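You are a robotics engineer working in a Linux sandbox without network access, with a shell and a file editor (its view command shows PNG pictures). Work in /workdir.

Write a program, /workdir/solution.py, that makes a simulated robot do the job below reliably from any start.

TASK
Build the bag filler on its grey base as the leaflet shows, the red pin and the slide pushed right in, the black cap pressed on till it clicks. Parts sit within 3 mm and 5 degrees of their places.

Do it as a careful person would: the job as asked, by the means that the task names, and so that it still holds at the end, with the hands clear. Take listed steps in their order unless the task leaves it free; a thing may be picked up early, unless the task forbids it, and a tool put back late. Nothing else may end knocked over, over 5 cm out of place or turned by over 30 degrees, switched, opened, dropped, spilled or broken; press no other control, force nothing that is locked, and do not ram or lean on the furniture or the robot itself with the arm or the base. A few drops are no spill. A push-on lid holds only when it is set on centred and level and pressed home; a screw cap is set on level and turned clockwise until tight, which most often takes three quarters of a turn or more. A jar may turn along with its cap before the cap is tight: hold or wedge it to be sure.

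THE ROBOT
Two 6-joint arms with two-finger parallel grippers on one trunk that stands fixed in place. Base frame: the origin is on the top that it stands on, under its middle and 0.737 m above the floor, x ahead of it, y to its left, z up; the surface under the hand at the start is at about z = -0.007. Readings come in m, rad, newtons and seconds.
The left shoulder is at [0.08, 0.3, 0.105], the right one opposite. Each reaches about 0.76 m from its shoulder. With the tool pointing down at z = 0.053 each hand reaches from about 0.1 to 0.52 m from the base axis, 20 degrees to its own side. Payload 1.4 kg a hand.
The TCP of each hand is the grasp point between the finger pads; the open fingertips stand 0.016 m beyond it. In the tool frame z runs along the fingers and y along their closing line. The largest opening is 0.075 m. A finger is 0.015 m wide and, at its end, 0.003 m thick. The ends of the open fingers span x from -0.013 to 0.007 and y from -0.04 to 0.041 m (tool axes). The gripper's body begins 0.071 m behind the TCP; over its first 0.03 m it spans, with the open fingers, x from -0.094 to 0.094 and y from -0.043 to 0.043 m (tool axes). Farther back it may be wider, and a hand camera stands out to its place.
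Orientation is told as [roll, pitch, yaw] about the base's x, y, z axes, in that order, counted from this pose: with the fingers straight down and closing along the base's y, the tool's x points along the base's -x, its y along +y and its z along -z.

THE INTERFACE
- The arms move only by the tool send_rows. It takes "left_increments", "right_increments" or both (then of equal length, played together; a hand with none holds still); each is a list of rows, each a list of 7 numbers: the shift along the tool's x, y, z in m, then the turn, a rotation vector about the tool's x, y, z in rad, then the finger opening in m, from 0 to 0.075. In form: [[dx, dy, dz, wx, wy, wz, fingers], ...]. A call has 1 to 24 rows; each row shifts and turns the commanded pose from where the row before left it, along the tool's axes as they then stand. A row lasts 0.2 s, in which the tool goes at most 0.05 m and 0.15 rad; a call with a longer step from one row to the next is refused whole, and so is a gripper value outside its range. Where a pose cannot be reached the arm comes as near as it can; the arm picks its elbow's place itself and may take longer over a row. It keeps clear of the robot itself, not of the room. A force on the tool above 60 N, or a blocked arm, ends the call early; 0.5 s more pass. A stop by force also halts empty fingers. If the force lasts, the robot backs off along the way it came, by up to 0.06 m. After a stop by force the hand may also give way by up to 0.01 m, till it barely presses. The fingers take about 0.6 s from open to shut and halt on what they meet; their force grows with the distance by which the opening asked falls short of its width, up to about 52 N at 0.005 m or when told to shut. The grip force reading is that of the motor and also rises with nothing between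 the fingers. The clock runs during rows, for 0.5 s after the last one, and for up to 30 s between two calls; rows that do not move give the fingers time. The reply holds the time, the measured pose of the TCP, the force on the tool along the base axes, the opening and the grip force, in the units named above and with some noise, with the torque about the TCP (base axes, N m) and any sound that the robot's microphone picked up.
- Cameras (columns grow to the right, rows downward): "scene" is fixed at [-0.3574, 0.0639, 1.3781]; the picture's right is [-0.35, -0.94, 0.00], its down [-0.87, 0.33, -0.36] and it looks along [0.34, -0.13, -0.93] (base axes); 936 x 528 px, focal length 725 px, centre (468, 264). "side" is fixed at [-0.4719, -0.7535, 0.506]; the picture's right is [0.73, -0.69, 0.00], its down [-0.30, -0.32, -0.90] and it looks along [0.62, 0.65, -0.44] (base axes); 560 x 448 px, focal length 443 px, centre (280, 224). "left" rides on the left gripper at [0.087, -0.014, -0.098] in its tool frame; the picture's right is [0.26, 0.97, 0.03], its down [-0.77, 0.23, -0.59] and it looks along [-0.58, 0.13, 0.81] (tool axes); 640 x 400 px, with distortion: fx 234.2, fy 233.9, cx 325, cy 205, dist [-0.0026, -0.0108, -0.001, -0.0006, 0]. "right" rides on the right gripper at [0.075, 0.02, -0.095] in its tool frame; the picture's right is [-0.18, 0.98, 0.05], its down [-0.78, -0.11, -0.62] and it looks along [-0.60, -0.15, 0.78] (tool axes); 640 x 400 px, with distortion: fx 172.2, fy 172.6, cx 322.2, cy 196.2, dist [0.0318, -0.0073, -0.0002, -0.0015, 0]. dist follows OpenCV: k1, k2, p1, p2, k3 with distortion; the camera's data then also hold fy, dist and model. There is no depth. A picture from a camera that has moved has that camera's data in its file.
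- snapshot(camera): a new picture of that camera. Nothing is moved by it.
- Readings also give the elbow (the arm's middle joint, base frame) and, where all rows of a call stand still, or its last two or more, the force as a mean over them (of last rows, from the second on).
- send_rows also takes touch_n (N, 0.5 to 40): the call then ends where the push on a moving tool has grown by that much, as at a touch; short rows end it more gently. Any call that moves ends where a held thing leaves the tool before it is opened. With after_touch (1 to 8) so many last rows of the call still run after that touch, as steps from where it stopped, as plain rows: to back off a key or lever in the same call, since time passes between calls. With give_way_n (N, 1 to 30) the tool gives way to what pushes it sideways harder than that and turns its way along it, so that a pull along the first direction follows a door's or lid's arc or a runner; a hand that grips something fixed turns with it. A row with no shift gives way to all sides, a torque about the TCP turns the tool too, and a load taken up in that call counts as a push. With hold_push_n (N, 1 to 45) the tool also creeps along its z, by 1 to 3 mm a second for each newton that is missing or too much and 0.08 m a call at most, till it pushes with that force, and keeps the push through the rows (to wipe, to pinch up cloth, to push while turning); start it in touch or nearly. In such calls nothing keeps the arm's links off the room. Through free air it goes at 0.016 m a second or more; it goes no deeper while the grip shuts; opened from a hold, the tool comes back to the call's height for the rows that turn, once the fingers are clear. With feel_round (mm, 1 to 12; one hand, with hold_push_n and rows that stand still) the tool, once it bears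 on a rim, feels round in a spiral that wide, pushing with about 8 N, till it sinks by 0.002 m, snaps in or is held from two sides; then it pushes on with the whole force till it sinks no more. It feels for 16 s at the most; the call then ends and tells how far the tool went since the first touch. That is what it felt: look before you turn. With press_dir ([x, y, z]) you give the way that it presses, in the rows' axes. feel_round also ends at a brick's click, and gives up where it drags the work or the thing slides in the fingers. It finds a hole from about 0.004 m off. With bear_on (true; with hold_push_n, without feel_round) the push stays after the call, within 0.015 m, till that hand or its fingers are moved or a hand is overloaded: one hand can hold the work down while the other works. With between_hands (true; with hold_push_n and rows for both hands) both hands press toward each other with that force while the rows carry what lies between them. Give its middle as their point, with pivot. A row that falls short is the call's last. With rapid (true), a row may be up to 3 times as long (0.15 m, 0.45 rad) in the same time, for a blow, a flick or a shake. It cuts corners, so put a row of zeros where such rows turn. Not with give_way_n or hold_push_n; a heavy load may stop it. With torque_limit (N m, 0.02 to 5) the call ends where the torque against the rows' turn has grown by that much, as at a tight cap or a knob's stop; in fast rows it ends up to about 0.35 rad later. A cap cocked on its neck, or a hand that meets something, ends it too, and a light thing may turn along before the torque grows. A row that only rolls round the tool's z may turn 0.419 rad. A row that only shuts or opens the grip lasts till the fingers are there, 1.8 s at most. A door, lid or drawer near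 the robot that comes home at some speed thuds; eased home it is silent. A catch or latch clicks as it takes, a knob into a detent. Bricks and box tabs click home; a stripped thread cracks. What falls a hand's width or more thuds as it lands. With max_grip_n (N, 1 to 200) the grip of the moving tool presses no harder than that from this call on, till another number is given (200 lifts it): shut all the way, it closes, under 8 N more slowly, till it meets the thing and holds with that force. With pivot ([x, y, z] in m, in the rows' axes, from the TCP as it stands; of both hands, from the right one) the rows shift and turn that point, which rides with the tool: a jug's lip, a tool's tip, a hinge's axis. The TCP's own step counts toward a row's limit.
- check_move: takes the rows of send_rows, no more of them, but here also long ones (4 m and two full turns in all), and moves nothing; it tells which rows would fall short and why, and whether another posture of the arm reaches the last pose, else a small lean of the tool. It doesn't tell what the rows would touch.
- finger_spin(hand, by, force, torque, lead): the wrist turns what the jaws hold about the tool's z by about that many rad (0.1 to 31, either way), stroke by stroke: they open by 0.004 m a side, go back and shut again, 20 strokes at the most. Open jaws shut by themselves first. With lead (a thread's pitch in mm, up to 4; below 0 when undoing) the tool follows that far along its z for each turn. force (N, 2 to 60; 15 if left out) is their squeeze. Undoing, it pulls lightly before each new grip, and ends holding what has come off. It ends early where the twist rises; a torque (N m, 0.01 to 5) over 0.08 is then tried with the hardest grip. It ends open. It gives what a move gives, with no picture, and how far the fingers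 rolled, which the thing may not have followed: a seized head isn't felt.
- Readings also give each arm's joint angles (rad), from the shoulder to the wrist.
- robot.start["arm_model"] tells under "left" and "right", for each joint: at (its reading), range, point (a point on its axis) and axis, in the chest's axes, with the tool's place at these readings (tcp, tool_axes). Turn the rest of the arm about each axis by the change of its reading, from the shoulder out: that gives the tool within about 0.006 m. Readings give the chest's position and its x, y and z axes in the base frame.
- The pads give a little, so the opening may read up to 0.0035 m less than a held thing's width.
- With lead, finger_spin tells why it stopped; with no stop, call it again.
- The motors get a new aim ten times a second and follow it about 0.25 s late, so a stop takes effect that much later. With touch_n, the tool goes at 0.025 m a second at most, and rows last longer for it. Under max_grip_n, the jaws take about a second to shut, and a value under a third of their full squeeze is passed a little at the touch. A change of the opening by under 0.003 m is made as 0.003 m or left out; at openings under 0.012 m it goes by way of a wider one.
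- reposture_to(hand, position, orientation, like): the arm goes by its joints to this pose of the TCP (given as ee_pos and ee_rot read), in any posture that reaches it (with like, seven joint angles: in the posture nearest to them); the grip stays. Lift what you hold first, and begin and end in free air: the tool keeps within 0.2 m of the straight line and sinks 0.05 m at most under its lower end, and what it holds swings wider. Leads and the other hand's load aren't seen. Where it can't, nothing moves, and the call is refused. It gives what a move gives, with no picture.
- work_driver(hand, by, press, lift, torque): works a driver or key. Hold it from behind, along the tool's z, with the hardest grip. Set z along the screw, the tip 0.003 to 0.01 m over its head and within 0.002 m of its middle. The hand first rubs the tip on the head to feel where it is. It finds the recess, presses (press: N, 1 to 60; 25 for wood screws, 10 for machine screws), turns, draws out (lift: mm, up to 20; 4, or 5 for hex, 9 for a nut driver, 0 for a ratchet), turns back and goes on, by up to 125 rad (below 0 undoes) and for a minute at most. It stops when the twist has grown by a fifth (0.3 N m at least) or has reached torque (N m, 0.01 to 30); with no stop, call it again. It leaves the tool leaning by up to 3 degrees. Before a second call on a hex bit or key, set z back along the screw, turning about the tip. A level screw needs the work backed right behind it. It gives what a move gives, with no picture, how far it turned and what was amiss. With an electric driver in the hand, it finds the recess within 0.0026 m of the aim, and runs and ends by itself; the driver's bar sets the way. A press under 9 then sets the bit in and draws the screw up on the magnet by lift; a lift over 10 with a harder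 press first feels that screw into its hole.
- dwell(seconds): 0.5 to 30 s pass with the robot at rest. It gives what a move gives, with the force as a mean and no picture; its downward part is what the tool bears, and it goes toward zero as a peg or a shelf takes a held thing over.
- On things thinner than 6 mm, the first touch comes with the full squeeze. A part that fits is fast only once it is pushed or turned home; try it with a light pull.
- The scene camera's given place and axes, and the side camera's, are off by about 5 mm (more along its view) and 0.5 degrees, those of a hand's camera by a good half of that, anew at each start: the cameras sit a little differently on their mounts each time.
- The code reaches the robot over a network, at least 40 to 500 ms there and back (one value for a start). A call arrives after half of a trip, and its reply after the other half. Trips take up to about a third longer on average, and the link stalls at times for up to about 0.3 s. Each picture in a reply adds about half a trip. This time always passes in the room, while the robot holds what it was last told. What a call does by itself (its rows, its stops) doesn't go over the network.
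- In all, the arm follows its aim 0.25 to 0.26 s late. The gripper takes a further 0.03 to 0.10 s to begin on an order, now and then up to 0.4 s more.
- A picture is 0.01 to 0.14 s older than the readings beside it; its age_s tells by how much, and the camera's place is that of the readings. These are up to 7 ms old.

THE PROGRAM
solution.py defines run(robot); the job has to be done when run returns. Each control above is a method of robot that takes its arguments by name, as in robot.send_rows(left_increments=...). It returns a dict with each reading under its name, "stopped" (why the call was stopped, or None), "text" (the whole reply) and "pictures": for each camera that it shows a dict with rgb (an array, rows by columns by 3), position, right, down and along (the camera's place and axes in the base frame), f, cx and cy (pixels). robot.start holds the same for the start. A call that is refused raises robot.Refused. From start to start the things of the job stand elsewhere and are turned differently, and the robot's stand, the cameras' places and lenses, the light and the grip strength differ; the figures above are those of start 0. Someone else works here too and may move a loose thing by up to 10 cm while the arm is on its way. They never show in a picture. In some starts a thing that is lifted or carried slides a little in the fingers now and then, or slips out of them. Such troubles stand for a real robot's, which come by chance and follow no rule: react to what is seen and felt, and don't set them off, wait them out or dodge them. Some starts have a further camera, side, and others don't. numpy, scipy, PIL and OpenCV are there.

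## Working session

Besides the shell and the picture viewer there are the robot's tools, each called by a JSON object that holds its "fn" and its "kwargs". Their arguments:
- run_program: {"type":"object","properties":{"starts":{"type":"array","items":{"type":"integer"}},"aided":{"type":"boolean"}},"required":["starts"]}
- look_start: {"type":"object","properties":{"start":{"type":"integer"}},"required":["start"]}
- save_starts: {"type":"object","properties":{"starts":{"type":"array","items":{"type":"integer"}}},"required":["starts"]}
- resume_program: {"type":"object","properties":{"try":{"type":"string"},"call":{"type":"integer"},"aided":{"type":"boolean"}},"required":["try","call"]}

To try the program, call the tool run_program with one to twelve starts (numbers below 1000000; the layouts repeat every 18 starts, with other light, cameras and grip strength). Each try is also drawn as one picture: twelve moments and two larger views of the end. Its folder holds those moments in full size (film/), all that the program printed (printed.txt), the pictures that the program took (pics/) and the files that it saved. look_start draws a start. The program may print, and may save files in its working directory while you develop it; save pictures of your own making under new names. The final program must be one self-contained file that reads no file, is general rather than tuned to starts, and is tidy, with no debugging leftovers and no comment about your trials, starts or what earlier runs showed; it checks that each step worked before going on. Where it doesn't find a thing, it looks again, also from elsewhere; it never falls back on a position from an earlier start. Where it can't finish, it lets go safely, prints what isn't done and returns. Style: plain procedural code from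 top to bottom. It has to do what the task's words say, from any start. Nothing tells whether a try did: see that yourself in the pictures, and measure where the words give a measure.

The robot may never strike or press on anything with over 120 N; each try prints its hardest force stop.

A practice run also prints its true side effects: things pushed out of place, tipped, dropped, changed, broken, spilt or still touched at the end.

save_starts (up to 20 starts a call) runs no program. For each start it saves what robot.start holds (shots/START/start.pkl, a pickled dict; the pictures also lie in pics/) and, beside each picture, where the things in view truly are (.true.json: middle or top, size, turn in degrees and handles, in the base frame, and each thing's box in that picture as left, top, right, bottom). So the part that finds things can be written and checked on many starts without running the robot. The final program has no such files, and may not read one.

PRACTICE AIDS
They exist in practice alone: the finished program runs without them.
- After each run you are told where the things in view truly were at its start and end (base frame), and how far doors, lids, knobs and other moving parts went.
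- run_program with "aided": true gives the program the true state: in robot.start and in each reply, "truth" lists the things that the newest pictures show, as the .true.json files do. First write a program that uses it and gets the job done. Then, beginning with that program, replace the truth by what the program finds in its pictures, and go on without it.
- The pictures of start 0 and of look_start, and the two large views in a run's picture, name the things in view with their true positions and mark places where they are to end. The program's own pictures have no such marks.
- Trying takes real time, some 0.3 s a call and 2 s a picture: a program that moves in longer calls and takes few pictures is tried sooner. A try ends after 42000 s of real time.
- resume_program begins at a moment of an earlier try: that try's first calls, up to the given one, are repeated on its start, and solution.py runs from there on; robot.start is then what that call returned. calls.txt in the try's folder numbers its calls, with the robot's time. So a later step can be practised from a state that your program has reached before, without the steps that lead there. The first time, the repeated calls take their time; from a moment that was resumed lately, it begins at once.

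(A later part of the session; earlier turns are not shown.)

```bash
cd /workdir/dev; cat p9_grips.py p10_find.py
```

```text
# ---------------------------------------------------------------- where each part goes and how it may be held

def about_z(count):
    return turn(2, np.arange(count) * 2 * np.pi / count)


def grips(point, heading, width, most, cost=0.0, best=0, frame=np.eye(4)):
    """Ways to pinch a point (mm), closing along a heading in the frame's xy plane, tilted by up to most degrees."""
    level = shift(np.array(point) * MM) @ frame @ turn(2, np.radians(heading - 90)) @ turn(1, np.pi)
    return [{"pose": level @ turn(2, flip) @ turn(1, np.radians(tilt)) @ shift(0, 0, -depth * MM), "width": width * MM,
             "opening": min(75, width + spare) * MM, "cost": cost + extra + ((abs(tilt) - best) / 45) ** 2}
            for flip in (0, np.pi) for tilt in range(-most, most + 1, 8)
            for depth, spare, extra in ((8, 22, 0), (8, 13, 0.2), (11, 10, 0.7))]


def place(parent, origin, depth, symmetry, holds, axes=np.eye(4), way=UP, tip=0, lean=0, reach=0,
          sides=((1, 1, 0), (1, -1, 0), (-1, 1, 0), (-1, -1, 0)), push=((0, 0, 0), DOWN, 0), short=0):
    """A part's pose on its parent and how it gets there; mm, degrees and newtons.

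    It comes in against the way, over the depth. Its leading end lies at the height tip and enters leaning toward one
    of the sides, where its edge has that reach (below 0 for a sleeve). It is let go so much short of its place and
    then pushed home: at a point, in a direction and with a force."""
    return {"parent": parent, "pose": shift(np.array(origin) * MM) @ axes, "depth": depth * MM, "way": np.array(way),
            "turns": about_z(symmetry), "grips": sum(holds, []), "tip": UP * tip * MM, "lean": np.radians(lean),
            "reach": reach * MM, "sides": unit(np.array(sides, float)), "button": np.array(push[0]) * MM,
            "push": np.array(push[1], float), "force": push[2], "short": shift(-np.array(push[1]) * short * MM)}


PARTS = {
    "dish": place("base", (20, -42, 12), 3.3, 2, [grips((x, 0, 15), 90, 56, 48, abs(x) / 40) for x in (0, -22, 22)]
                  + [grips((44.5, 0, 15), 0, 1, 48, 1.2), grips((0, 27.5, 15), 90, 1, 48, 1.2)], lean=4, reach=48),
    "column": place("base", (-55, 35, 12), 48, 2,
                    [grips((0, 0, 132), heading, 20, 80, best=25) for heading in (0, 90)]
                    + [grips((0, 0, 80), heading, 20, 96, 0.3, best=60) for heading in (0, 90)], lean=6, reach=14),
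    "pin": place("base", (-55, 3.7, 34), 19, 36,
                 [grips((0, 0, z), 0, 18, 72, cost, 25, turn(0, np.pi / 2)) for z, cost in ((6, 0), (3, 0.2))],
                 turn(0, -np.pi / 2), (0, -1, 0), tip=54, push=((0, 0, 0), UP, 5), short=20),
    "head": place("column", (0, 0, 85), 51, 1,
                  [grips((0, 0, 62), 0, 30.8, 48), grips((0, 0, 48), 90, 30.8, 56, 0.5)]
                  + [grips((46.5, y, 45), 0, 7.7, 48, 1.5) for y in (-27, 27)] + [grips((104.2, -20, 45), 0, 7.7, 48, 2)],
                  tip=22.2, lean=6, reach=-14),
    "cap": place("column", (0, 0, 158), 10, 24, [grips((0, 0, 12), 90, 28, 48)], lean=6, reach=-6,
                 push=((0, 0, 14), DOWN, 48)),
    "spout": place("head", (75.3, -77.2, -27), 34, 24, [grips((0, 0, 46), 90, 54, 56)], lean=3, reach=16),
    "slide": place("head", (75.3, 0.6, 31.8), 20.7, 1, [grips((0, -51, 33), 90, 11, 48), grips((0, -51, 33), 0, 26.6, 48, 0.5)],
                   lean=4, reach=24, sides=((1, 0, 0), (-1, 0, 0)), push=((0, -57, 25), (0, 1, 0), 3), short=5),
    "cover": place("head", (75.3, 0, 52.5), 11.5, 2, [grips((0, 0, 17.5), heading, 47.2, 48) for heading in range(0, 180, 20)]),
    "hopper": place("cover", (0, 0, 5.1), 17, 24, [grips((46.6, 0, 76), 0, 3, 56)], lean=3, reach=20),
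    "lid": place("hopper", (0, 0, 78), 6, 24, [grips((0, 0, 22), 90, 20, 48)], lean=2, reach=43),
}
BACK = shift(0, 0, -0.045)
HOVER = 0.02


def goal_of(world, name):
    """Where the part belongs; a parent that is not built yet counts as built."""
    parent = PARTS[name]["parent"]
    below = where(world, parent) if parent in world["built"] else goal_of(world, parent)
    return below @ PARTS[name]["pose"]


def way_out(world, name):
    return where(world, "base")[:3, :3] @ PARTS[name]["way"]


def usable_grips(world, name):
    """The part's grips in which nothing but the pads touches it."""
    def clear(grip):
        carried = hand_balls(world, "left", grip["width"] + 5 * MM)
        return gaps([(BODY[name], np.eye(4))], apply(grip["pose"], carried[:, :3]), carried[:, 3]) > 0.3 * MM
    return [grip for grip in PARTS[name]["grips"] if clear(grip)]


def site(world, hand, name, holds, poses, lift, margin=0.08):
    """What it costs to hold the part in each grip at each pose, and to move it by the lift from there.

    Gives the costs by pose, grip and symmetric turn, as far as reach goes, and the tool poses."""
    tools = poses[:, None, None] @ PARTS[name]["turns"] @ np.array([grip["pose"] for grip in holds])[:, None]
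    joints = joints_for(hand, np.array([tools, tools @ BACK, shift(lift) @ tools])) - joint_error(world, hand)
    spare = joint_room(joints).min(0)
    strain = np.nan_to_num(joints[0] / [4, 3, 9, 9, 1.5, 3.5]) ** 2
    costs = np.where(spare > margin, strain.sum(-1) + 3 * np.maximum(0.25 - spare, 0), np.inf)
    return {"costs": costs, "tools": tools, "poses": poses, "lift": lift, "checked": np.zeros(costs.shape, bool)}


def cramped(world, hand, name, grip, pose, tool, lift, things, margin=1 * MM):
    """The added cost of working there between the things: none where there is ample room, inf where none."""
    stages = np.array([tool, tool @ shift(0, 0, -0.015), tool @ BACK, shift(lift) @ tool])
    carried = hand_balls(world, hand, grip["opening"])
    free = room(hand, joints_for(hand, stages), np.vstack([carried, hand_balls(world, hand, grip["width"])]), things)
    beside = gaps([(BODY[name], pose)], apply(stages[:3], carried[:, :3]), carried[:, 3]).min()
    raised = gaps([thing for thing in things if thing[0] is not TABLE], apply(stages[3], carried[:, :3]), carried[:, 3])
    if min(free.min(), beside) < margin:
        return np.inf
    return (max(0.0, 1 - min(raised, free[1]) / 0.012) ** 2 + max(0.0, 1 - beside / 0.006) ** 2
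            + 1.5 * max(0.0, 1 - free.min() / 0.005) ** 2)


def free_spots(world, name):
    """Upright poses of the part on free table between the arms, at all turns that differ."""
    body, things = BODY[name], surroundings(world, [name])[:-1]
    spots = np.array([(x, y, 0) for x in np.arange(0.14, 0.47, 0.03) for y in np.arange(-0.21, 0.52, 0.03)])
    spots = spots[spots[:, 1] > min(pose[1, 3] for _, pose in placed(world))]
    turns = turn(2, np.arange(0, 359 / len(PARTS[name]["turns"]), 30) * np.pi / 180)
    poses = (where(world, "table") @ shift(spots)[:, None] @ turns @ shift(-body["middle"] * [1, 1, 0])).reshape(-1, 4, 4)
    footprint = np.vstack([body["skin"], body["skin"] * [1, 1, 0], body["skin"] * [0.5, 0.5, 0]])
    poses = poses[gaps(things, apply(poses, thinned(footprint, 0.015)), 0.0) > 0.025]
    return poses[world["dice"].permutation(len(poses))[:160]]


def plan_carry(world, name, barred=()):
    """The best way to take the part to its place, or to a spot from which a new grip can take it there.

    Gives the hand, the grip, the symmetric turn of the part that goes with it, and the spot if there is one."""
    holds, things = usable_grips(world, name), surroundings(world, [name])
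    prices = np.array([grip["cost"] for grip in holds])
    entry = goal_of(world, name) @ PARTS[name]["short"]
    stops = {"here": (where(world, name)[None], UP * 0.05), "spot": (free_spots(world, name), UP * 0.04),
             "there": (entry[None], way_out(world, name) * (PARTS[name]["depth"] + HOVER))}
    sites = {(hand, key): site(world, hand, name, holds, *stop) for hand in HANDS for key, stop in stops.items()}
    hands = list(HANDS)
    for _ in range(4000):
        cost = {key: np.array([sites[hand, key]["costs"].min(2) for hand in hands]) for key in stops}
        direct = cost["here"] + 1.5 * (cost["there"] + prices)
        first, second = cost["here"] + cost["spot"] + prices, cost["spot"] + 1.5 * (cost["there"] + prices)
        by_spot = first.min((0, 2)) + second.min((0, 2)) + 3
        if direct.min() <= by_spot.min(initial=np.inf):
            h, _, g = np.unravel_index(direct.argmin(), direct.shape)
            total, visits = direct.min(), [(h, "there", 0, g), (h, "here", 0, g)]
        else:
            spot = by_spot.argmin()
            (h, g), (h2, g2) = (np.unravel_index(c[:, spot].argmin(), c[:, spot].shape) for c in (first, second))
            total, visits = by_spot.min(), [(h2, "there", 0, g2), (h, "here", 0, g), (h2, "spot", spot, g2), (h, "spot", spot, g)]
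        if not np.isfinite(total):
            return None
        for visit_hand, key, p, visit_grip in visits:
            at = sites[hands[visit_hand], key]
            index = p, visit_grip, at["costs"][p, visit_grip].argmin()
            if not at["checked"][index]:
                at["checked"][index] = True
                at["costs"][index] += cramped(world, hands[visit_hand], name, holds[visit_grip], at["poses"][p],
                                              at["tools"][index], at["lift"], things)
                break
        else:
            twist = PARTS[name]["turns"][sites[hands[h], "here"]["costs"][0, g].argmin()]
            return {"hand": hands[h], "grip": holds[g], "cost": total, "twist": twist,
                    "spot": None if len(visits) == 2 else stops["spot"][0][spot]}
    return None


def destination(world, name, plan, poses, lift):
    """The best of the poses for letting go of the part as it is now held, or None. Turns the part's frame to suit."""
    hand, grip, things = plan["hand"], {**plan["grip"], "pose": inv(world["value"][name])}, surroundings(world)
    at = site(world, hand, name, [grip], poses, lift, 0.02)
    for _ in range(300):
        index = np.unravel_index(at["costs"].argmin(), at["costs"].shape)
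        if not np.isfinite(at["costs"][index]):
            break
        if at["checked"][index]:
            world["value"][name] = world["value"][name] @ inv(PARTS[name]["turns"][index[2]])
            return poses[index[0]]
        at["checked"][index] = True
        at["costs"][index] += cramped(world, hand, name, grip, poses[index[0]], at["tools"][index], lift, things, -1.5 * MM)
    return None


# ---------------------------------------------------------------- finding things anywhere on the table
# A colour is a range of three logarithms, taken against the table: brightness, red over green and blue over green.

GREY = [(-0.15, 0.12), (-0.12, 0.25)]
PATCHES = {
    "leaflet": ((0, -22, 132), 160, [(-9, 9)] + GREY),
    "hopper": ((0, 0, 60), 35, [(-0.9, 9), (0.45, 9), (-9, -0.3)]),
    "lid": ((0, 0, 8), 42, [(0.3, 9)] + GREY),
    "board": ((0, 0, 8), 135, [(-0.7, 9), (0.1, 0.4), (-0.8, -0.2)]),
    "base": ((0, 0, 11), 70, [(-1.3, 0.1), (-0.15, 0), (0.13, 0.3)]),
    "spout": ((0, 0, 40), 22, [(-0.9, 9), (-0.05, 0.45), (-9, -0.7)]),
    "slide": ((0, 5, 15), 35, [(0.25, 9)] + GREY),
    "head": ((70, 0, 35), 35, [(-2, 9), (-9, -0.45), (-0.2, 0.4)]),
    "pin": ((0, 0, 7.5), 7, [(-0.9, 9), (0.6, 9), (-0.4, 0.6)]),
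    "cap": ((0, 0, 8), 11, [(-9, -0.55)] + GREY),
    "dish": ((0, 0, 10), 28, [(-0.7, 9)] + GREY),
    "cover": ((0, 0, 8), 28, [(-9, 9)] + GREY),
    "column": ((0, 0, 104), 13, [(-9, -0.45)] + GREY),
}
CELL = 0.005
TOP = np.stack(np.meshgrid(np.arange(-27, 135) * CELL, np.arange(-141, 177) * CELL, 0, indexing="ij"), -1)[:, :, 0]


def prepared(world, view):
    """The view with its camera's pose, what may block it, its colours and its edges."""
    then = {**world, "read": view["read"]}
    view = {**view, "eye": where(then, view["camera"]), "things": blockers(then, view)}
    table = apply(where(world, "table"), TOP[27:125:4, 60:225:4].reshape(-1, 3))
    pixels = project(view, apply(inv(view["eye"]), table))
    seen = in_picture(view, pixels) & unhidden(view["eye"][:3, 3], table, view["things"])
    if seen.sum() < 30:
        return None
    logs = np.log(view["tone"] / np.median(sample(view["tone"], pixels[None, seen])[0], 0)) * 2
    colours = np.dstack([logs.max(2), logs[..., 0] - logs[..., 1], logs[..., 2] - logs[..., 1]])
    return {**view, "colours": colours, "directions": edge_directions(view["tone"], 0.4)}


def clarity(view, points):
    """The pixels of the points, and how clearly the view shows them, from 0 to 1."""
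    eye = view["eye"][:3, 3]
    pixels = project(view, apply(inv(view["eye"]), points))
    seen = in_picture(view, pixels)
    seen[seen] = unhidden(eye, points[seen], view["things"])
    return pixels, seen * np.minimum(view["f"][0] * 2 * MM / np.linalg.norm(points - eye, axis=1), 1) ** 2


def likeness(view, name, pixels):
    """How much the pixels have the colour of the thing's patch, from 0 to 1."""
    colours, (low, high) = sample(view["colours"], pixels), np.array(PATCHES[name][2]).T
    return np.exp(-(((colours - np.clip(colours, low, high)) / [0.17, 0.09, 0.09]) ** 2).sum(-1))


def symmetry(name):
    return 4 if name == "column" else len(PARTS[name]["turns"]) if name in PARTS else 1


def rest_poses(name):
    """The ways in which the thing can lie on a level top, the upright one first."""
    body = BODY[name]
    if name not in PARTS:
        return [np.eye(4)]
    middle, downs = body["inside"].mean(0), [DOWN]
    faces = ConvexHull(body["corners"]).equations
    heights = -faces @ np.r_[middle, 1]
    for down, height in sorted(zip(faces[:, :3], heights), key=lambda face: face[1]):
        rocked = unit(down + 0.15 * unit(np.cross(down, np.random.default_rng(0).normal(size=(40, 3)))))
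        steady_there = (((body["corners"] - middle) @ rocked.T).max(0) > height - 0.25 * MM).all()
        if steady_there and (apply(about_z(symmetry(name)), np.array(downs)) @ down).max() < 0.97:
            downs.append(down)
    poses = [pose_of(Rotation.align_vectors([DOWN], [down])[0].as_matrix()) for down in downs]
    return [shift(0, 0, -apply(pose, body["corners"])[:, 2].min()) @ pose for pose in poses]


def likely_spots(world, name, views, height):
    """Points at this height over the table where the views show the thing's colour and some edges, the best first."""
    points = apply(where(world, "table"), TOP.reshape(-1, 3) + UP * height)
    coarse, size, sums = points.reshape(TOP.shape)[1::3, 1::3], PATCHES[name][1] * MM / CELL, 0
    for view in views:
        pixels = project(view, apply(inv(view["eye"]), points)).reshape(TOP.shape[:2] + (2,))
        weights = clarity(view, coarse.reshape(-1, 3))[1].reshape(coarse.shape[:2]).repeat(3, 0).repeat(3, 1)
        weights = weights / (1 if view["camera"] != "scene camera" else 3)
        edges = np.linalg.norm(sample(view["directions"], pixels), axis=2) ** 3
        sums = sums + np.dstack([likeness(view, name, pixels) * weights, edges * weights, weights])
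    inner, outer = (cv2.GaussianBlur(sums, (0, 0), share * size) for share in (0.5, 1.3))
    inner, outer = (blurred[..., :2] / (blurred[..., 2:] + 0.1) for blurred in (inner, outer))
    steel = name in ("leaflet", "dish", "cover")
    heat = inner[..., 0] * inner[..., 1] if steel else (inner[..., 0] - 0.6 * outer[..., 0]) * np.tanh(outer[..., 1] / 0.06)
    heat = (heat * (heat == cv2.dilate(heat, np.ones((int(size) * 2 + 1,) * 2)))).ravel()
    peaks = np.argsort(-heat)[:(heat > 0.03).sum()]
    plumb = points[peaks, None] - np.linspace(0, height - 5 * MM, 6)[:, None] * UP
    free = gaps(surroundings(world, ["board", "base"])[:-1], plumb, 0.0) > 2 * MM
    for other, furthest in (("base", 0.63), ("board", 0.85)):
        if other in world["value"]:
            free &= np.linalg.norm(points[peaks] - where(world, other)[:3, 3], axis=1) < furthest
    return [(heat[i], points[i]) for i in peaks[free][:8]]


def best_views(views, point, radius):
    """The clearest view of the scene camera and the clearest of the hands' for a thing there, each with its weight."""
    around = point + radius * np.array([(0, 0, 0), (1, 0, 0), (-1, 0, 0), (0, 1, 0), (0, -1, 0), (0.6, 0.6, 0), (-0.6, -0.6, 0)])
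    rated = sorted([(clarity(view, around)[1].mean(), view) for view in views], key=lambda pair: -pair[0])
    scene, hands = ([pair for pair in rated if (pair[1]["camera"] == "scene camera") == kind] for kind in (True, False))
    return [pair for pair in scene[:1] + hands[:2] if pair[0] > max(0.1, 0.4 * rated[0][0])]


def rough_poses(world, name, rated, rest, spot):
    """Poses near the spot in which the thing's edges run most like those in the views; with their scores and slack."""
    body, (patch, radius, _) = BODY[name], PATCHES[name]
    step, reach = np.clip(body["radius"] / 14, 2.5 * MM, 0.01), 0.65 * radius * MM + 0.012
    across = np.arange(-int(reach / step), reach / step) * step
    moves = np.stack(np.meshgrid(across, across, 0), -1).reshape(-1, 3)
    alike = symmetry(name) if abs(rest[2, 2]) > 0.99 else 1
    headings = np.arange(-2, -1.1, 0.05) if name == "leaflet" else np.arange(0, 6.28 / alike, 0.3 if alike > 4 else 0.1)
    poses = shift(spot) @ turn(2, headings) @ shift(-apply(rest, np.array(patch) * MM)) @ rest
    scores, weights = np.zeros((2, len(poses), len(moves)))
    for weight, view in rated:
        middles = project(view, apply(inv(view["eye"]), spot + moves))
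        blur = min(8.0, 0.55 * np.median(np.linalg.norm(np.diff(middles, axis=0), axis=1)))
        directions = cv2.GaussianBlur(view["directions"], (0, 0), blur) * np.hypot(1, blur / 1.6)
        for i, pose in enumerate(poses):
            edges = visible_edges(view, view["eye"], body, pose, [(body, pose)] + view["things"], 120)
            if len(edges[0]) > 11:
                pixels, normals, _ = edge_pixels(view, view["eye"], pose, *edges)
                scores[i] += weight * edge_agreement(directions, pixels + (middles - middles[len(moves) // 2])[:, None], normals)
            weights[i] += weight
    best = (scores / weights).max(1)
    tops = np.flatnonzero((best >= np.roll(best, 1)) & (best >= np.roll(best, -1)) & (best > 0.8 * best.max()))
    return [(best[i], shift(moves[scores[i].argmax()]) @ poses[i], step) for i in tops[np.argsort(-best[tops])][:4]]


def evidence(view, name, pose):
    """By how much the edges in the view agree with the thing's beyond chance, and how like its colour is."""
    body, (patch, radius, _) = BODY[name], PATCHES[name]
    things = [thing for thing in view["things"] if thing[0] is not body]
    edges = visible_edges(view, view["eye"], body, pose, [(body, pose)] + things)
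    if len(edges[0]) < 12:
        return 0.0, 0.0, 0, 0
    pixels, normals, _ = edge_pixels(view, view["eye"], pose, *edges)
    moves = np.stack(np.meshgrid(*[np.arange(-3, 4)] * 2), -1).reshape(-1, 1, 2)
    agreement = edge_agreement(view["directions"], pixels + moves, normals)
    inside = body["inside"][np.linalg.norm(body["inside"] / MM - patch, axis=1) < 1.2 * radius][:60]
    pixels, weights = clarity({**view, "things": things}, apply(pose, inside))
    colour = likeness(view, name, pixels[None] + moves[agreement.argmax()])[0] @ weights / (weights.sum() + 1e-6)
    return agreement.max() - 1.6 / np.sqrt(len(normals)), colour, agreement.max(), len(normals)


def try_pose(world, name, rated, pose, slack):
    """Fits the thing to the views from this pose. Gives how well it agrees with them, and the world with that fit."""
    trial, body = at_readings(world, rated[0][1]["read"]), BODY[name]
    tilt = {"head": 7, "pin": 3, "column": 1}.get(name, 0.3) + 4 * (abs(pose[2, 2]) < 0.99)
    believe(trial, name, "table", inv(where(world, "table")) @ pose, spread(300, 300, 0.5 * tilt, 0, 0, 0))
    doubt(trial, name, spread(0, 0, 0, tilt, tilt, 3), apply(trial["value"][name], body["middle"]))
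    relative = influence(trial, name) - influence(trial, rated[0][1]["camera"])
    learn(trial, (relative[:3] + np.cross(relative[3:].T, apply(pose, body["middle"])).T)[:2], np.zeros(2), [slack] * 2)
    if not recognise(trial, [view for _, view in rated], [name]):
        return 0.0, world
    ratings = [(weight, *evidence(view, name, where(trial, name))) for weight, view in rated]
    DEBUG.append(ratings)
    weights, edges, colours, _, _ = np.array(ratings).T
    return edges @ weights / weights.sum() / (0.85 + 0.45 / len(rated)) * min(1.0, colours @ weights / weights.sum() + 0.4), at_readings(trial, world["read"])


def top_under(world, point):
    """The height of the board or the base over the table if the point is above one of them, else 0."""
    for name, height in (("base", 12 * MM), ("board", 8 * MM)):
        if name in world["value"] and distance(BODY[name], apply(inv(where(world, name)), [point]) * [1, 1, 0] + 4 * MM * UP) < 0:
            return height
    return 0.0


def find(world, name, views, enough=0.15):
    """Searches the views for a thing whose place is not known. Tells whether it is found."""
    views = [view for view in (prepared(world, view) for view in views) if view]
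    patch, places, best = np.array(PATCHES[name][0]) * MM, [], (enough, None)
    for order, rest in enumerate(rest_poses(name)):
        spots = likely_spots(world, name, views, apply(rest, patch)[2] + 3 * MM)
        places += [(heat / (1 + bool(order) + 0.1 * order), rest, spot + UP * (top_under(world, spot) - 3 * MM)) for heat, spot in spots]
    if name == "pin" and "board" in world["value"]:
        cradled = where(world, "board") @ shift(-0.0705, -0.126, 0.024) @ turn(0, -np.pi / 2)
        if any(np.linalg.norm(spot - cradled[:3, 3]) < 0.05 for _, _, spot in places):
            places.append((np.inf, cradled, apply(cradled, patch)))
    for heat, rest, spot in sorted(places, key=lambda place: -place[0])[:14]:
        rated = best_views(views, spot, 0.7 * BODY[name]["radius"])
        guesses = [] if not rated else rough_poses(world, name, rated, rest, spot) if heat < np.inf else [(1, rest, 3 * MM)]
        for score, pose, slack in guesses:
            if score > 0.15 + 0.6 * best[0]:
                quality, fitted = try_pose(world, name, rated, pose, 0.5 * slack + 2 * MM)
                best = max(best, (quality * (1 if pose[2, 2] > 0.9 or heat == np.inf else 0.8), fitted), key=lambda result: result[0])
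        if best[0] > SURE:
            break
    world.update(best[1] or {})
    return best[1] is not None


SURE = 0.48
DEBUG = []
```

```bash
cd /workdir/dev; cat p11_steps.py; cat t_find.py
```

```text
# ---------------------------------------------------------------- taking and setting down

PADS = np.array([0, 0, 0.008])


def rest_on(world, name, parent, pose, deviations):
    """Makes the thing ride on the parent, and takes in that it lies in this pose there, within the deviations."""
    attach(world, name, parent)
    learn(world, errors_of(name), between(world["value"][name], pose), deviations)


def squeeze(world, hand, name, grip):
    """Shuts the fingers on the part, which centres it between them. Tells whether they hold it."""
    set_jaws(world, hand, 0.0)
    if not -4 * MM < world["opening"][hand] - grip["width"] < 3 * MM:
        return False
    attach(world, name, hand)
    doubt(world, name, spread(0.7, 3, 0.7, 4, 1.5, 4), PADS)
    held = world["value"][name]
    grip_now = held @ grip["pose"]
    rows = np.array([np.r_[0, 1, 0, np.cross(PADS - held[:3, 3], (0, 1, 0))], np.eye(6)[3], np.eye(6)[5]])
    learn(world, rows @ errors_of(name), np.array([-apply(grip_now, PADS)[1], -grip_now[2, 1], grip_now[0, 1]]), [0.4 * MM, 0.015, 0.015])
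    return True


def see_held(world, views, name):
    """Finds how the part lies between the fingers, where it may have slid. Tells whether the pictures show it."""
    fall = DOWN @ where(world, world["parent"][name])[:3, :3] * [1, 0, 1]
    doubt(world, name, spread(0.7, 0.15, 0.7, 0.4, 2, 0.4), PADS)
    slid = [unsure(world, name, spread(3.5, 0.3, 3.5, 1, 7, 1), far * MM * fall, PADS) for far in (2, 14, 27)]
    return recognise(world, views, [name], slid)


def soundly_held(world, name, plan):
    """Whether both pads still bear on the part."""
    pads = np.array([(0, side * plan["grip"]["width"] / 2, 0.009) for side in FINGER])
    return (abs(world["opening"][plan["hand"]] - plan["grip"]["width"]) < 4 * MM
            and distance(BODY[name], apply(inv(world["value"][name]), pads)).max() < 3 * MM)


def let_go(world, hand, opening, parent="table"):
    """Eases the arm, opens the hand and draws it back."""
    name = held_by(world, hand)
    send(world, hand, np.array([world["read"][hand]] * 2))
    if name:
        attach(world, name, parent)
        doubt(world, name, spread(1, 1, 1, 1.5, 1.5, 1.5))
    set_jaws(world, hand, opening)
    glide(world, hand, where(world, hand) @ BACK, 0.012, 0.4)


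def pick(world, name, plan):
    """Takes the part as planned and lifts it. Tells whether the hand has it."""
    hand, grip = plan["hand"], plan["grip"]
    world["value"][name] = world["value"][name] @ plan["twist"]
    if not travel(world, hand, joints_for(hand, where(world, name) @ grip["pose"] @ BACK), grip["opening"]):
        return False
    for back in (0.045, 0.022):
        glide(world, hand, where(world, name) @ grip["pose"] @ shift(0, 0, -back), 4 * MM)
        if not recognise(world, [see(world, hand)], [name]):
            return False
    if not glide(world, hand, where(world, name) @ grip["pose"], pace=0.3) or not squeeze(world, hand, name, grip):
        let_go(world, hand, grip["opening"])
        return False
    glide(world, hand, shift(0, 0, 0.05) @ where(world, hand), 8 * MM, 0.3)
    return see_held(world, [see(world, hand)], name)


def bring(world, name, hand, pose):
    """Carries the part to the pose, and looks on the way whether it has slid. Tells whether it is there."""
    for raised in (0.13, 0):
        joints = joints_for(hand, pose @ inv(world["value"][name])) - [0, raised, 0, 0, 0, 0]
        if not reachable(world, hand, joints) or not travel(world, hand, joints):
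            return False
        if raised and not see_held(world, [see(world, hand)], name):
            return False
    return True


def set_down(world, name, plan):
    """Stands the held part on the planned spot, or else on another. Tells whether it did."""
    hand, lift = plan["hand"], UP * 0.04
    spot = None if plan["spot"] is None else destination(world, name, plan, plan["spot"][None], lift)
    spot = destination(world, name, plan, free_spots(world, name), lift) if spot is None else spot
    if spot is None or not bring(world, name, hand, shift(0.7 * lift) @ spot):
        return False
    tool = spot @ inv(world["value"][name])
    steady(world, hand, shift(0, 0, 0.01) @ tool)
    exert(world, hand, [shift(0, 0, z * MM) @ tool for z in np.linspace(9, -4, 8)], sag(world, hand), shake=FADING / 2)
    let_go(world, hand, plan["grip"]["opening"])
    return True


# ---------------------------------------------------------------- putting a part in its place

def tool_for(world, name, gap):
    """The tool pose that holds the part so far out from where it is to be let go."""
    return shift(way_out(world, name) * gap) @ goal_of(world, name) @ PARTS[name]["short"] @ inv(world["value"][name])


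def gap_left(world, name):
    """How far the part's leading end is still out from where it is to be let go."""
    tips = [apply(pose, PARTS[name]["tip"]) for pose in (where(world, name), goal_of(world, name) @ PARTS[name]["short"])]
    return (tips[0] - tips[1]) @ way_out(world, name)


def sight(world, name, plan):
    """Looks at the held part and at its place with both hands' cameras. Tells whether the part is seen."""
    hand, part = plan["hand"], PARTS[name]
    glide(world, hand, tool_for(world, name, part["depth"] + 0.7 * HOVER), 3 * MM)
    views = [see(world, hand)]
    see_work(world, views[0])
    mouth = apply(goal_of(world, name) @ part["short"], part["tip"]) + way_out(world, name) * part["depth"]
    points = mouth + np.outer([-0.005, 0.015], way_out(world, name))
    across = unit(np.cross(where(world, hand + " camera")[:3, 3] - mouth, UP))
    seated = tool_for(world, name, 0)
    avoid = (gripper(seated, 0.075) + gripper(seated @ BACK, 0.075) + [(BODY[name], goal_of(world, name))]
             + [(CAMERA, pose @ world["mount"][hand]) for pose in (seated, seated @ BACK)])
    view = look_at(world, [OTHER[hand]], points, [across + 0.4 * UP, -across + 0.4 * UP], 0.15, avoid)
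    if view and see_work(world, view):
        views.insert(0, view)
    return see_held(world, views, name)


def insert(world, hand, name, attempt):
    """Enters one edge of the leaning part, draws it against the wall, rights it and works it in. Tells whether it is."""
    part, way = PARTS[name], way_out(world, name)
    mouth = shift(way * part["depth"]) @ goal_of(world, name) @ part["short"] @ shift(part["tip"])
    grip = world["value"][name] @ shift(part["tip"])
    sides = part["sides"] @ where(world, "base")[:3, :3].T * np.sign(part["reach"])
    toward = sides[np.argsort(sides @ (mouth[:3, 3] - shoulder(hand)))[attempt % len(sides)]]
    axis, offset = np.cross(way, toward) * np.sign(part["reach"]) * part["lean"], part["lean"] * 0.033

    def poses(start, end, count):
        """From one to another height, shift toward the wall and share of the lean."""
        return [nudged(mouth, np.r_[way * up + toward * aside, axis * lean]) @ inv(grip)
                for up, aside, lean in np.linspace(start, end, count)]

    def height():
        return gap_left(world, name) - part["depth"]

    above = abs(part["reach"]) * part["lean"] + 4 * MM
    if not steady(world, hand, poses((above, -offset, 1), (0, 0, 0), 1)[0]):
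        log(" unsteady", off_goal(world, name))
        return False
    ahead = sag(world, hand)
    log(" hover", off_goal(world, name))
    down, drag, point, rising = -2.5 * way, 0.6 * toward, grip[:3, 3], np.linspace(0, 1, 8)[:, None]
    exert(world, hand, poses((above, -offset, 1), (-4 * MM, -offset, 1), 10), ahead, shake=0.8)
    log(" touch", off_goal(world, name))
    if part["lean"]:
        level = height()
        exert(world, hand, poses((level - 2 * MM, -offset, 1), (level - MM, MM, 1), 8), ahead, (0.6 * down + drag) * rising, point, 0.8)
        log(" drag ", off_goal(world, name))
        level = height()
        exert(world, hand, poses((level - MM, MM, 1), (level - 2 * MM, 0.5 * MM, -0.15), 12), ahead, 0.8 * down + drag, point, 0.8)
        log(" erect", off_goal(world, name))
    for force in (0.4, 1, 2, 4):
        level = height()
        end = max(level - 0.03 if level < -3 * MM else level - 6 * MM, -part["depth"] - MM)
        exert(world, hand, poses((level - MM, 0, 0), (end, 0, 0), 12), ahead, force * down, point, 0.8)
        log(" push ", off_goal(world, name), world["reply"][hand + "_wrist_force"])
        if height() < 1 * MM - part["depth"] or (level - height() < 1 * MM and level > -3 * MM):
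            break
    exert(world, hand, [where(world, hand)] * 6, ahead, 0.4 * down, point, FADING[2:] / 2)
    log(" relax", off_goal(world, name))
    return gap_left(world, name) < min(5 * MM, 0.6 * part["depth"])


def misfit(world, name):
    """How far the part's worst corner is from its place along the way in, and how far its leading end is to the side."""
    part, pose, goal, way = PARTS[name], where(world, name), goal_of(world, name), way_out(world, name)
    nearest = part["turns"][np.einsum("nij,ij->n", goal @ part["turns"], pose).argmax()]
    corners = BODY[name]["corners"]
    along = np.abs((apply(pose, corners) - apply(goal @ nearest, corners)) @ way).max()
    return along, np.linalg.norm(np.cross(apply(pose, part["tip"]) - apply(goal, part["tip"]), way))


def inspect(world, name, hands):
    """Looks at the part that was let go with the hands' cameras, from where they are. Tells whether it is seen."""
    doubt(world, "base", spread(0.7, 0.7, 0, 0, 0, 0.3))
    views = [view for view in [see(world, hand) for hand in hands] if see_work(world, view)]
    return bool(views) and recognise(world, views, [name], [unsure(world, name, spread(4, 4, 4, 6, 6, 6))])


def plan_press(world, hand, name):
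    """The cost of the best way for the shut fingertips to push the part home, the tool's axes and the touching point."""
    part, dice, count = PARTS[name], world["dice"], 6000
    start, end = apply(where(world, name), part["button"]), apply(goal_of(world, name), part["button"])
    direction = goal_of(world, name)[:3, :3] @ part["push"]
    joints = dice.uniform([0, 0, 0, 0.1, -1.3, -1.8], [0, 0, 0, 2.4, 1.3, 1.8], (count, 6))
    joints[:, 0] = np.arctan2(*(end - shoulder(hand))[1::-1])
    axes = tool_pose(hand, joints)[:, :3, :3]
    inward = direction @ axes
    tips = (np.tanh(inward * [5, 5, 0]) * [6, 2.5, 0] + [0, 0, 16]) * MM
    stages = np.array([pose_of(axes, point - (axes @ tips[..., None])[..., 0]) for point in (end, start - 0.025 * direction)])
    joints = joints_for(hand, stages)
    leads = torques_for(hand, np.nan_to_num(joints[0]), tips, part["force"] * direction) / STIFFNESS
    spare = joint_room(np.array([joints[0], joints[1], joints[0] + leads]) - joint_error(world, hand)).min(0)
    costs = (2 * (1 - inward[:, 2]) + 4 * np.abs(leads[:, 3:]).sum(1) + 3 * np.maximum(0.25 - spare, 0)
             + ((joints[0] / [4, 3, 9, 9, 2.5, 3.5]) ** 2).sum(1))
    best = np.flatnonzero((spare > 0.06) & (inward[:, 2] > 0.3))
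    best = best[np.argsort(costs[best])][:600]
    if not len(best):
        return np.inf, None, None
    carried = hand_balls(world, hand, 0.0)
    free = np.minimum(*[room(hand, stage[best], carried, surroundings(world, [name])) for stage in joints])
    beside = gaps([(BODY[name], goal_of(world, name))], apply(stages[0, best], carried[carried[:, 2] < 0.005, :3]), 0.0)
    costs = np.where(np.minimum(free, beside) > 2 * MM, costs[best] + 2 * np.maximum(1 - free / 0.012, 0) ** 2, np.inf)
    return costs.min(), axes[best[costs.argmin()]], tips[best[costs.argmin()]]


def press(world, name):
    """Pushes the part home with the shut fingertips, harder and harder. Tells whether it clicked."""
    part = PARTS[name]
    (cost, axes, tip), hand = min([(plan_press(world, hand, name), hand) for hand in HANDS], key=lambda pair: pair[0][0])
    if not np.isfinite(cost):
        return False
    direction = goal_of(world, name)[:3, :3] @ part["push"]

    def touching(pose, gap):
        return pose_of(axes, apply(pose, part["button"]) - axes @ tip - gap * direction)

    if not park(world, OTHER[hand]) or not travel(world, hand, joints_for(hand, touching(where(world, name), 0.025)), 0.0):
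        return False
    glide(world, hand, touching(where(world, name), 0.015), 4 * MM)
    views = [see(world, hand)]
    see_work(world, views[0])
    recognise(world, views, [name])
    start, end = touching(where(world, name), 0.005), touching(goal_of(world, name), 0)
    steady(world, hand, start)
    ahead = sag(world, hand)
    log(" press", hand, cost, direction @ axes, between(end, where(world, hand)) * U)
    exert(world, hand, nudged(start, np.linspace(0, 1, 12)[:, None] * between(start, end)), ahead, shake=0.8)
    before, clicked = 0, False
    for force in np.linspace(0, part["force"], int(part["force"] / 9) + 2)[1:]:
        log("   ", before, between(end, where(world, hand)) * U, world["reply"][hand + "_wrist_force"])
        amiss = exert(world, hand, [end] * 6, ahead, direction * np.linspace(before, force, 6)[:, None], tip, 0.5)
        before, clicked = force, "click" in world["reply"]["text"]
        if amiss or clicked:
            break
    log("   ", before, between(end, where(world, hand)) * U, world["reply"][hand + "_wrist_force"])
    if not amiss:
        exert(world, hand, [end] * 6, ahead, direction * np.linspace(before, 0, 6)[:, None], tip)
    glide(world, hand, touching(goal_of(world, name), 0.03), 8 * MM)
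    believe(world, name, part["parent"], part["pose"], spread(1, 1, 1, 1, 1, 1) + np.r_[np.abs(part["pose"][:3, :3] @ part["push"]) * 2 * MM, 0, 0, 0])
    return clicked


def assemble(world, name):
    """One try at taking the part nearer to its place. Tells whether it is there."""
    part = PARTS[name]
    view = look_at(world, HANDS, outline_of(world, name), [(0, 0, 1), (-1, 0, 1)], 0.2)
    if not view or not recognise(world, [view], [name], [unsure(world, name, spread(5, 5, 1, 1, 1, 5))]):
        return False
    plan = plan_carry(world, name)
    if not plan:
        return False
    hand = plan["hand"]
    log(name, hand, "cost", plan["cost"], "spot", plan["spot"] is not None, "grip", inv(plan["grip"]["pose"])[:3, 3] * 1e3, plan["grip"]["pose"][:3, 2], plan["grip"]["pose"][:3, 1])
    if not park(world, OTHER[hand]) or not pick(world, name, plan):
        log("pick failed", world["opening"])
        if held_by(world, hand):
            raise SystemError("held")
        return False
    log("picked", world["opening"][hand] * 1e3)
    entry, lift = goal_of(world, name) @ part["short"], way_out(world, name) * (part["depth"] + HOVER)
    if plan["spot"] is not None or not soundly_held(world, name, plan) or destination(world, name, plan, entry[None], lift) is None:
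        log("set down", soundly_held(world, name, plan), set_down(world, name, plan))
        return False
    if not bring(world, name, hand, shift(lift) @ entry):
        raise SystemError("travel")
    for attempt in range(5):
        sight(world, name, plan)
        if insert(world, hand, name, attempt):
            break
    else:
        raise SystemError("no entry")
    let_go(world, hand, plan["grip"]["opening"], part["parent"])
    inspect(world, name, [OTHER[hand], hand])
    log("let go", off_goal(world, name), np.array(misfit(world, name)) * 1e3)
    if part["force"]:
        log("clicked", press(world, name))
        inspect(world, name, HANDS)
        log("pressed", off_goal(world, name), np.array(misfit(world, name)) * 1e3)
    rest_on(world, name, part["parent"], part["pose"], spread(1, 1, 0.5, 0.7, 0.7, 1))
    return True
import lib
from lib import *
def errs(w,n,T):
    t=T.get(n)
    if not t: return None
    p=where(w,n); d=(apply(p,BODY[n]['middle'])-t['centre'])*1e3; k=360/symmetry(n); ax=p[:3,0]
    return np.linalg.norm(d),((np.degrees(np.arctan2(ax[1],ax[0]))-t['yaw']+k/2)%k-k/2 if k>20 and t['tilt']<45 else 0),np.degrees(np.arccos(np.clip(p[2,2],-1,1)))-t['tilt']
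good=lambda e: e is None or (e[0]<38 and abs(e[1])<10 and abs(e[2])<10)
TR=[]; _t=lib.try_pose; _r=lib.rough_poses; K=[0]
def tp(w,n,r,p,s):
    q,f=_t(w,n,r,p,s)
    if q: R=np.array(DEBUG[-1]); m=R[:,0]@R/R[:,0].sum(); e=errs(f,n,CUR); TR.append((q,good(e),f'{q:.2f}(a{m[3]:.2f} n{m[4]:.0f} c{m[2]:.1f} #{K[0]}{"~" if e and e[0]<30 and not good(e) else ""})'))
    return q,f
def rp(*a): K[0]+=1; return _r(*a)
lib.try_pose=tp; lib.rough_poses=rp
def one(s):
    global CUR
    out=[]; r,V,T=load_survey(s); CUR=T; w=new_world(r)
    for h in HANDS: fit_fingers(w,{**view_of(r.start['pictures'][h]),'camera':h+' camera'},h)
    def go(n,views,tag,**k):
        TR.clear(); K[0]=0; t=time.time(); ok=find(w,n,views,**k); e=errs(w,n,T) if ok else None
        out.append((n+tag,s,time.time()-t,'miss' if not ok else 'ok' if good(e) else f'WRONG{np.round(e)}',*[max([x for x in TR if x[1]==g],default=(0,0,'-')) for g in (True,False)]))
    for n in ('board','leaflet','hopper','lid','spout','slide','head'): go(n,[v for v in V if v['camera'][0]=='s'],'/s',enough=.38 if n in PARTS else .13)
    c=''.join(str(int(recognise(w,[v],[n for n in ('lid','hopper','spout','slide','head','board') if n in w['value']]))) for v in V if v['camera'][0]!='s')
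    pickle.dump({k:v for k,v in w.items() if k!='robot'},open(f'/tmp/a{s}.pkl','wb'))
    for n in 'board leaflet base hopper lid spout slide head cover dish column cap pin'.split():
        if n not in w['value']: go(n,V,'')
    pickle.dump({k:v for k,v in w.items() if k!='robot'},open(f'/tmp/b{s}.pkl','wb'))
    return out
def report(R):
    for n in dict.fromkeys(r[0] for r in R):
        A=[r for r in R if r[0]==n]; print(f'{n:9} t{np.mean([r[2] for r in A]):.0f} true',' '.join(f'{r[4][0]*100:.0f}' for r in A),'| false',' '.join(f'{r[5][0]*100:.0f}'+'~'*('~' in r[5][2]) for r in A))
        for r in A:
            if r[3]!='ok' and (r[3]!='miss' or '/s' not in n): print('      ',r[1],r[3],r[4][2],r[5][2])
if __name__=='__main__':
    from multiprocessing import Pool
    cv2.setNumThreads(1); S=list(map(int,sys.argv[1:])) or [0,1,2,4,5,24,7,8,9,10,11,13,15,17]; print(S)
    with Pool(2) as p: report(sum(p.map(one,S,1),[]))
```

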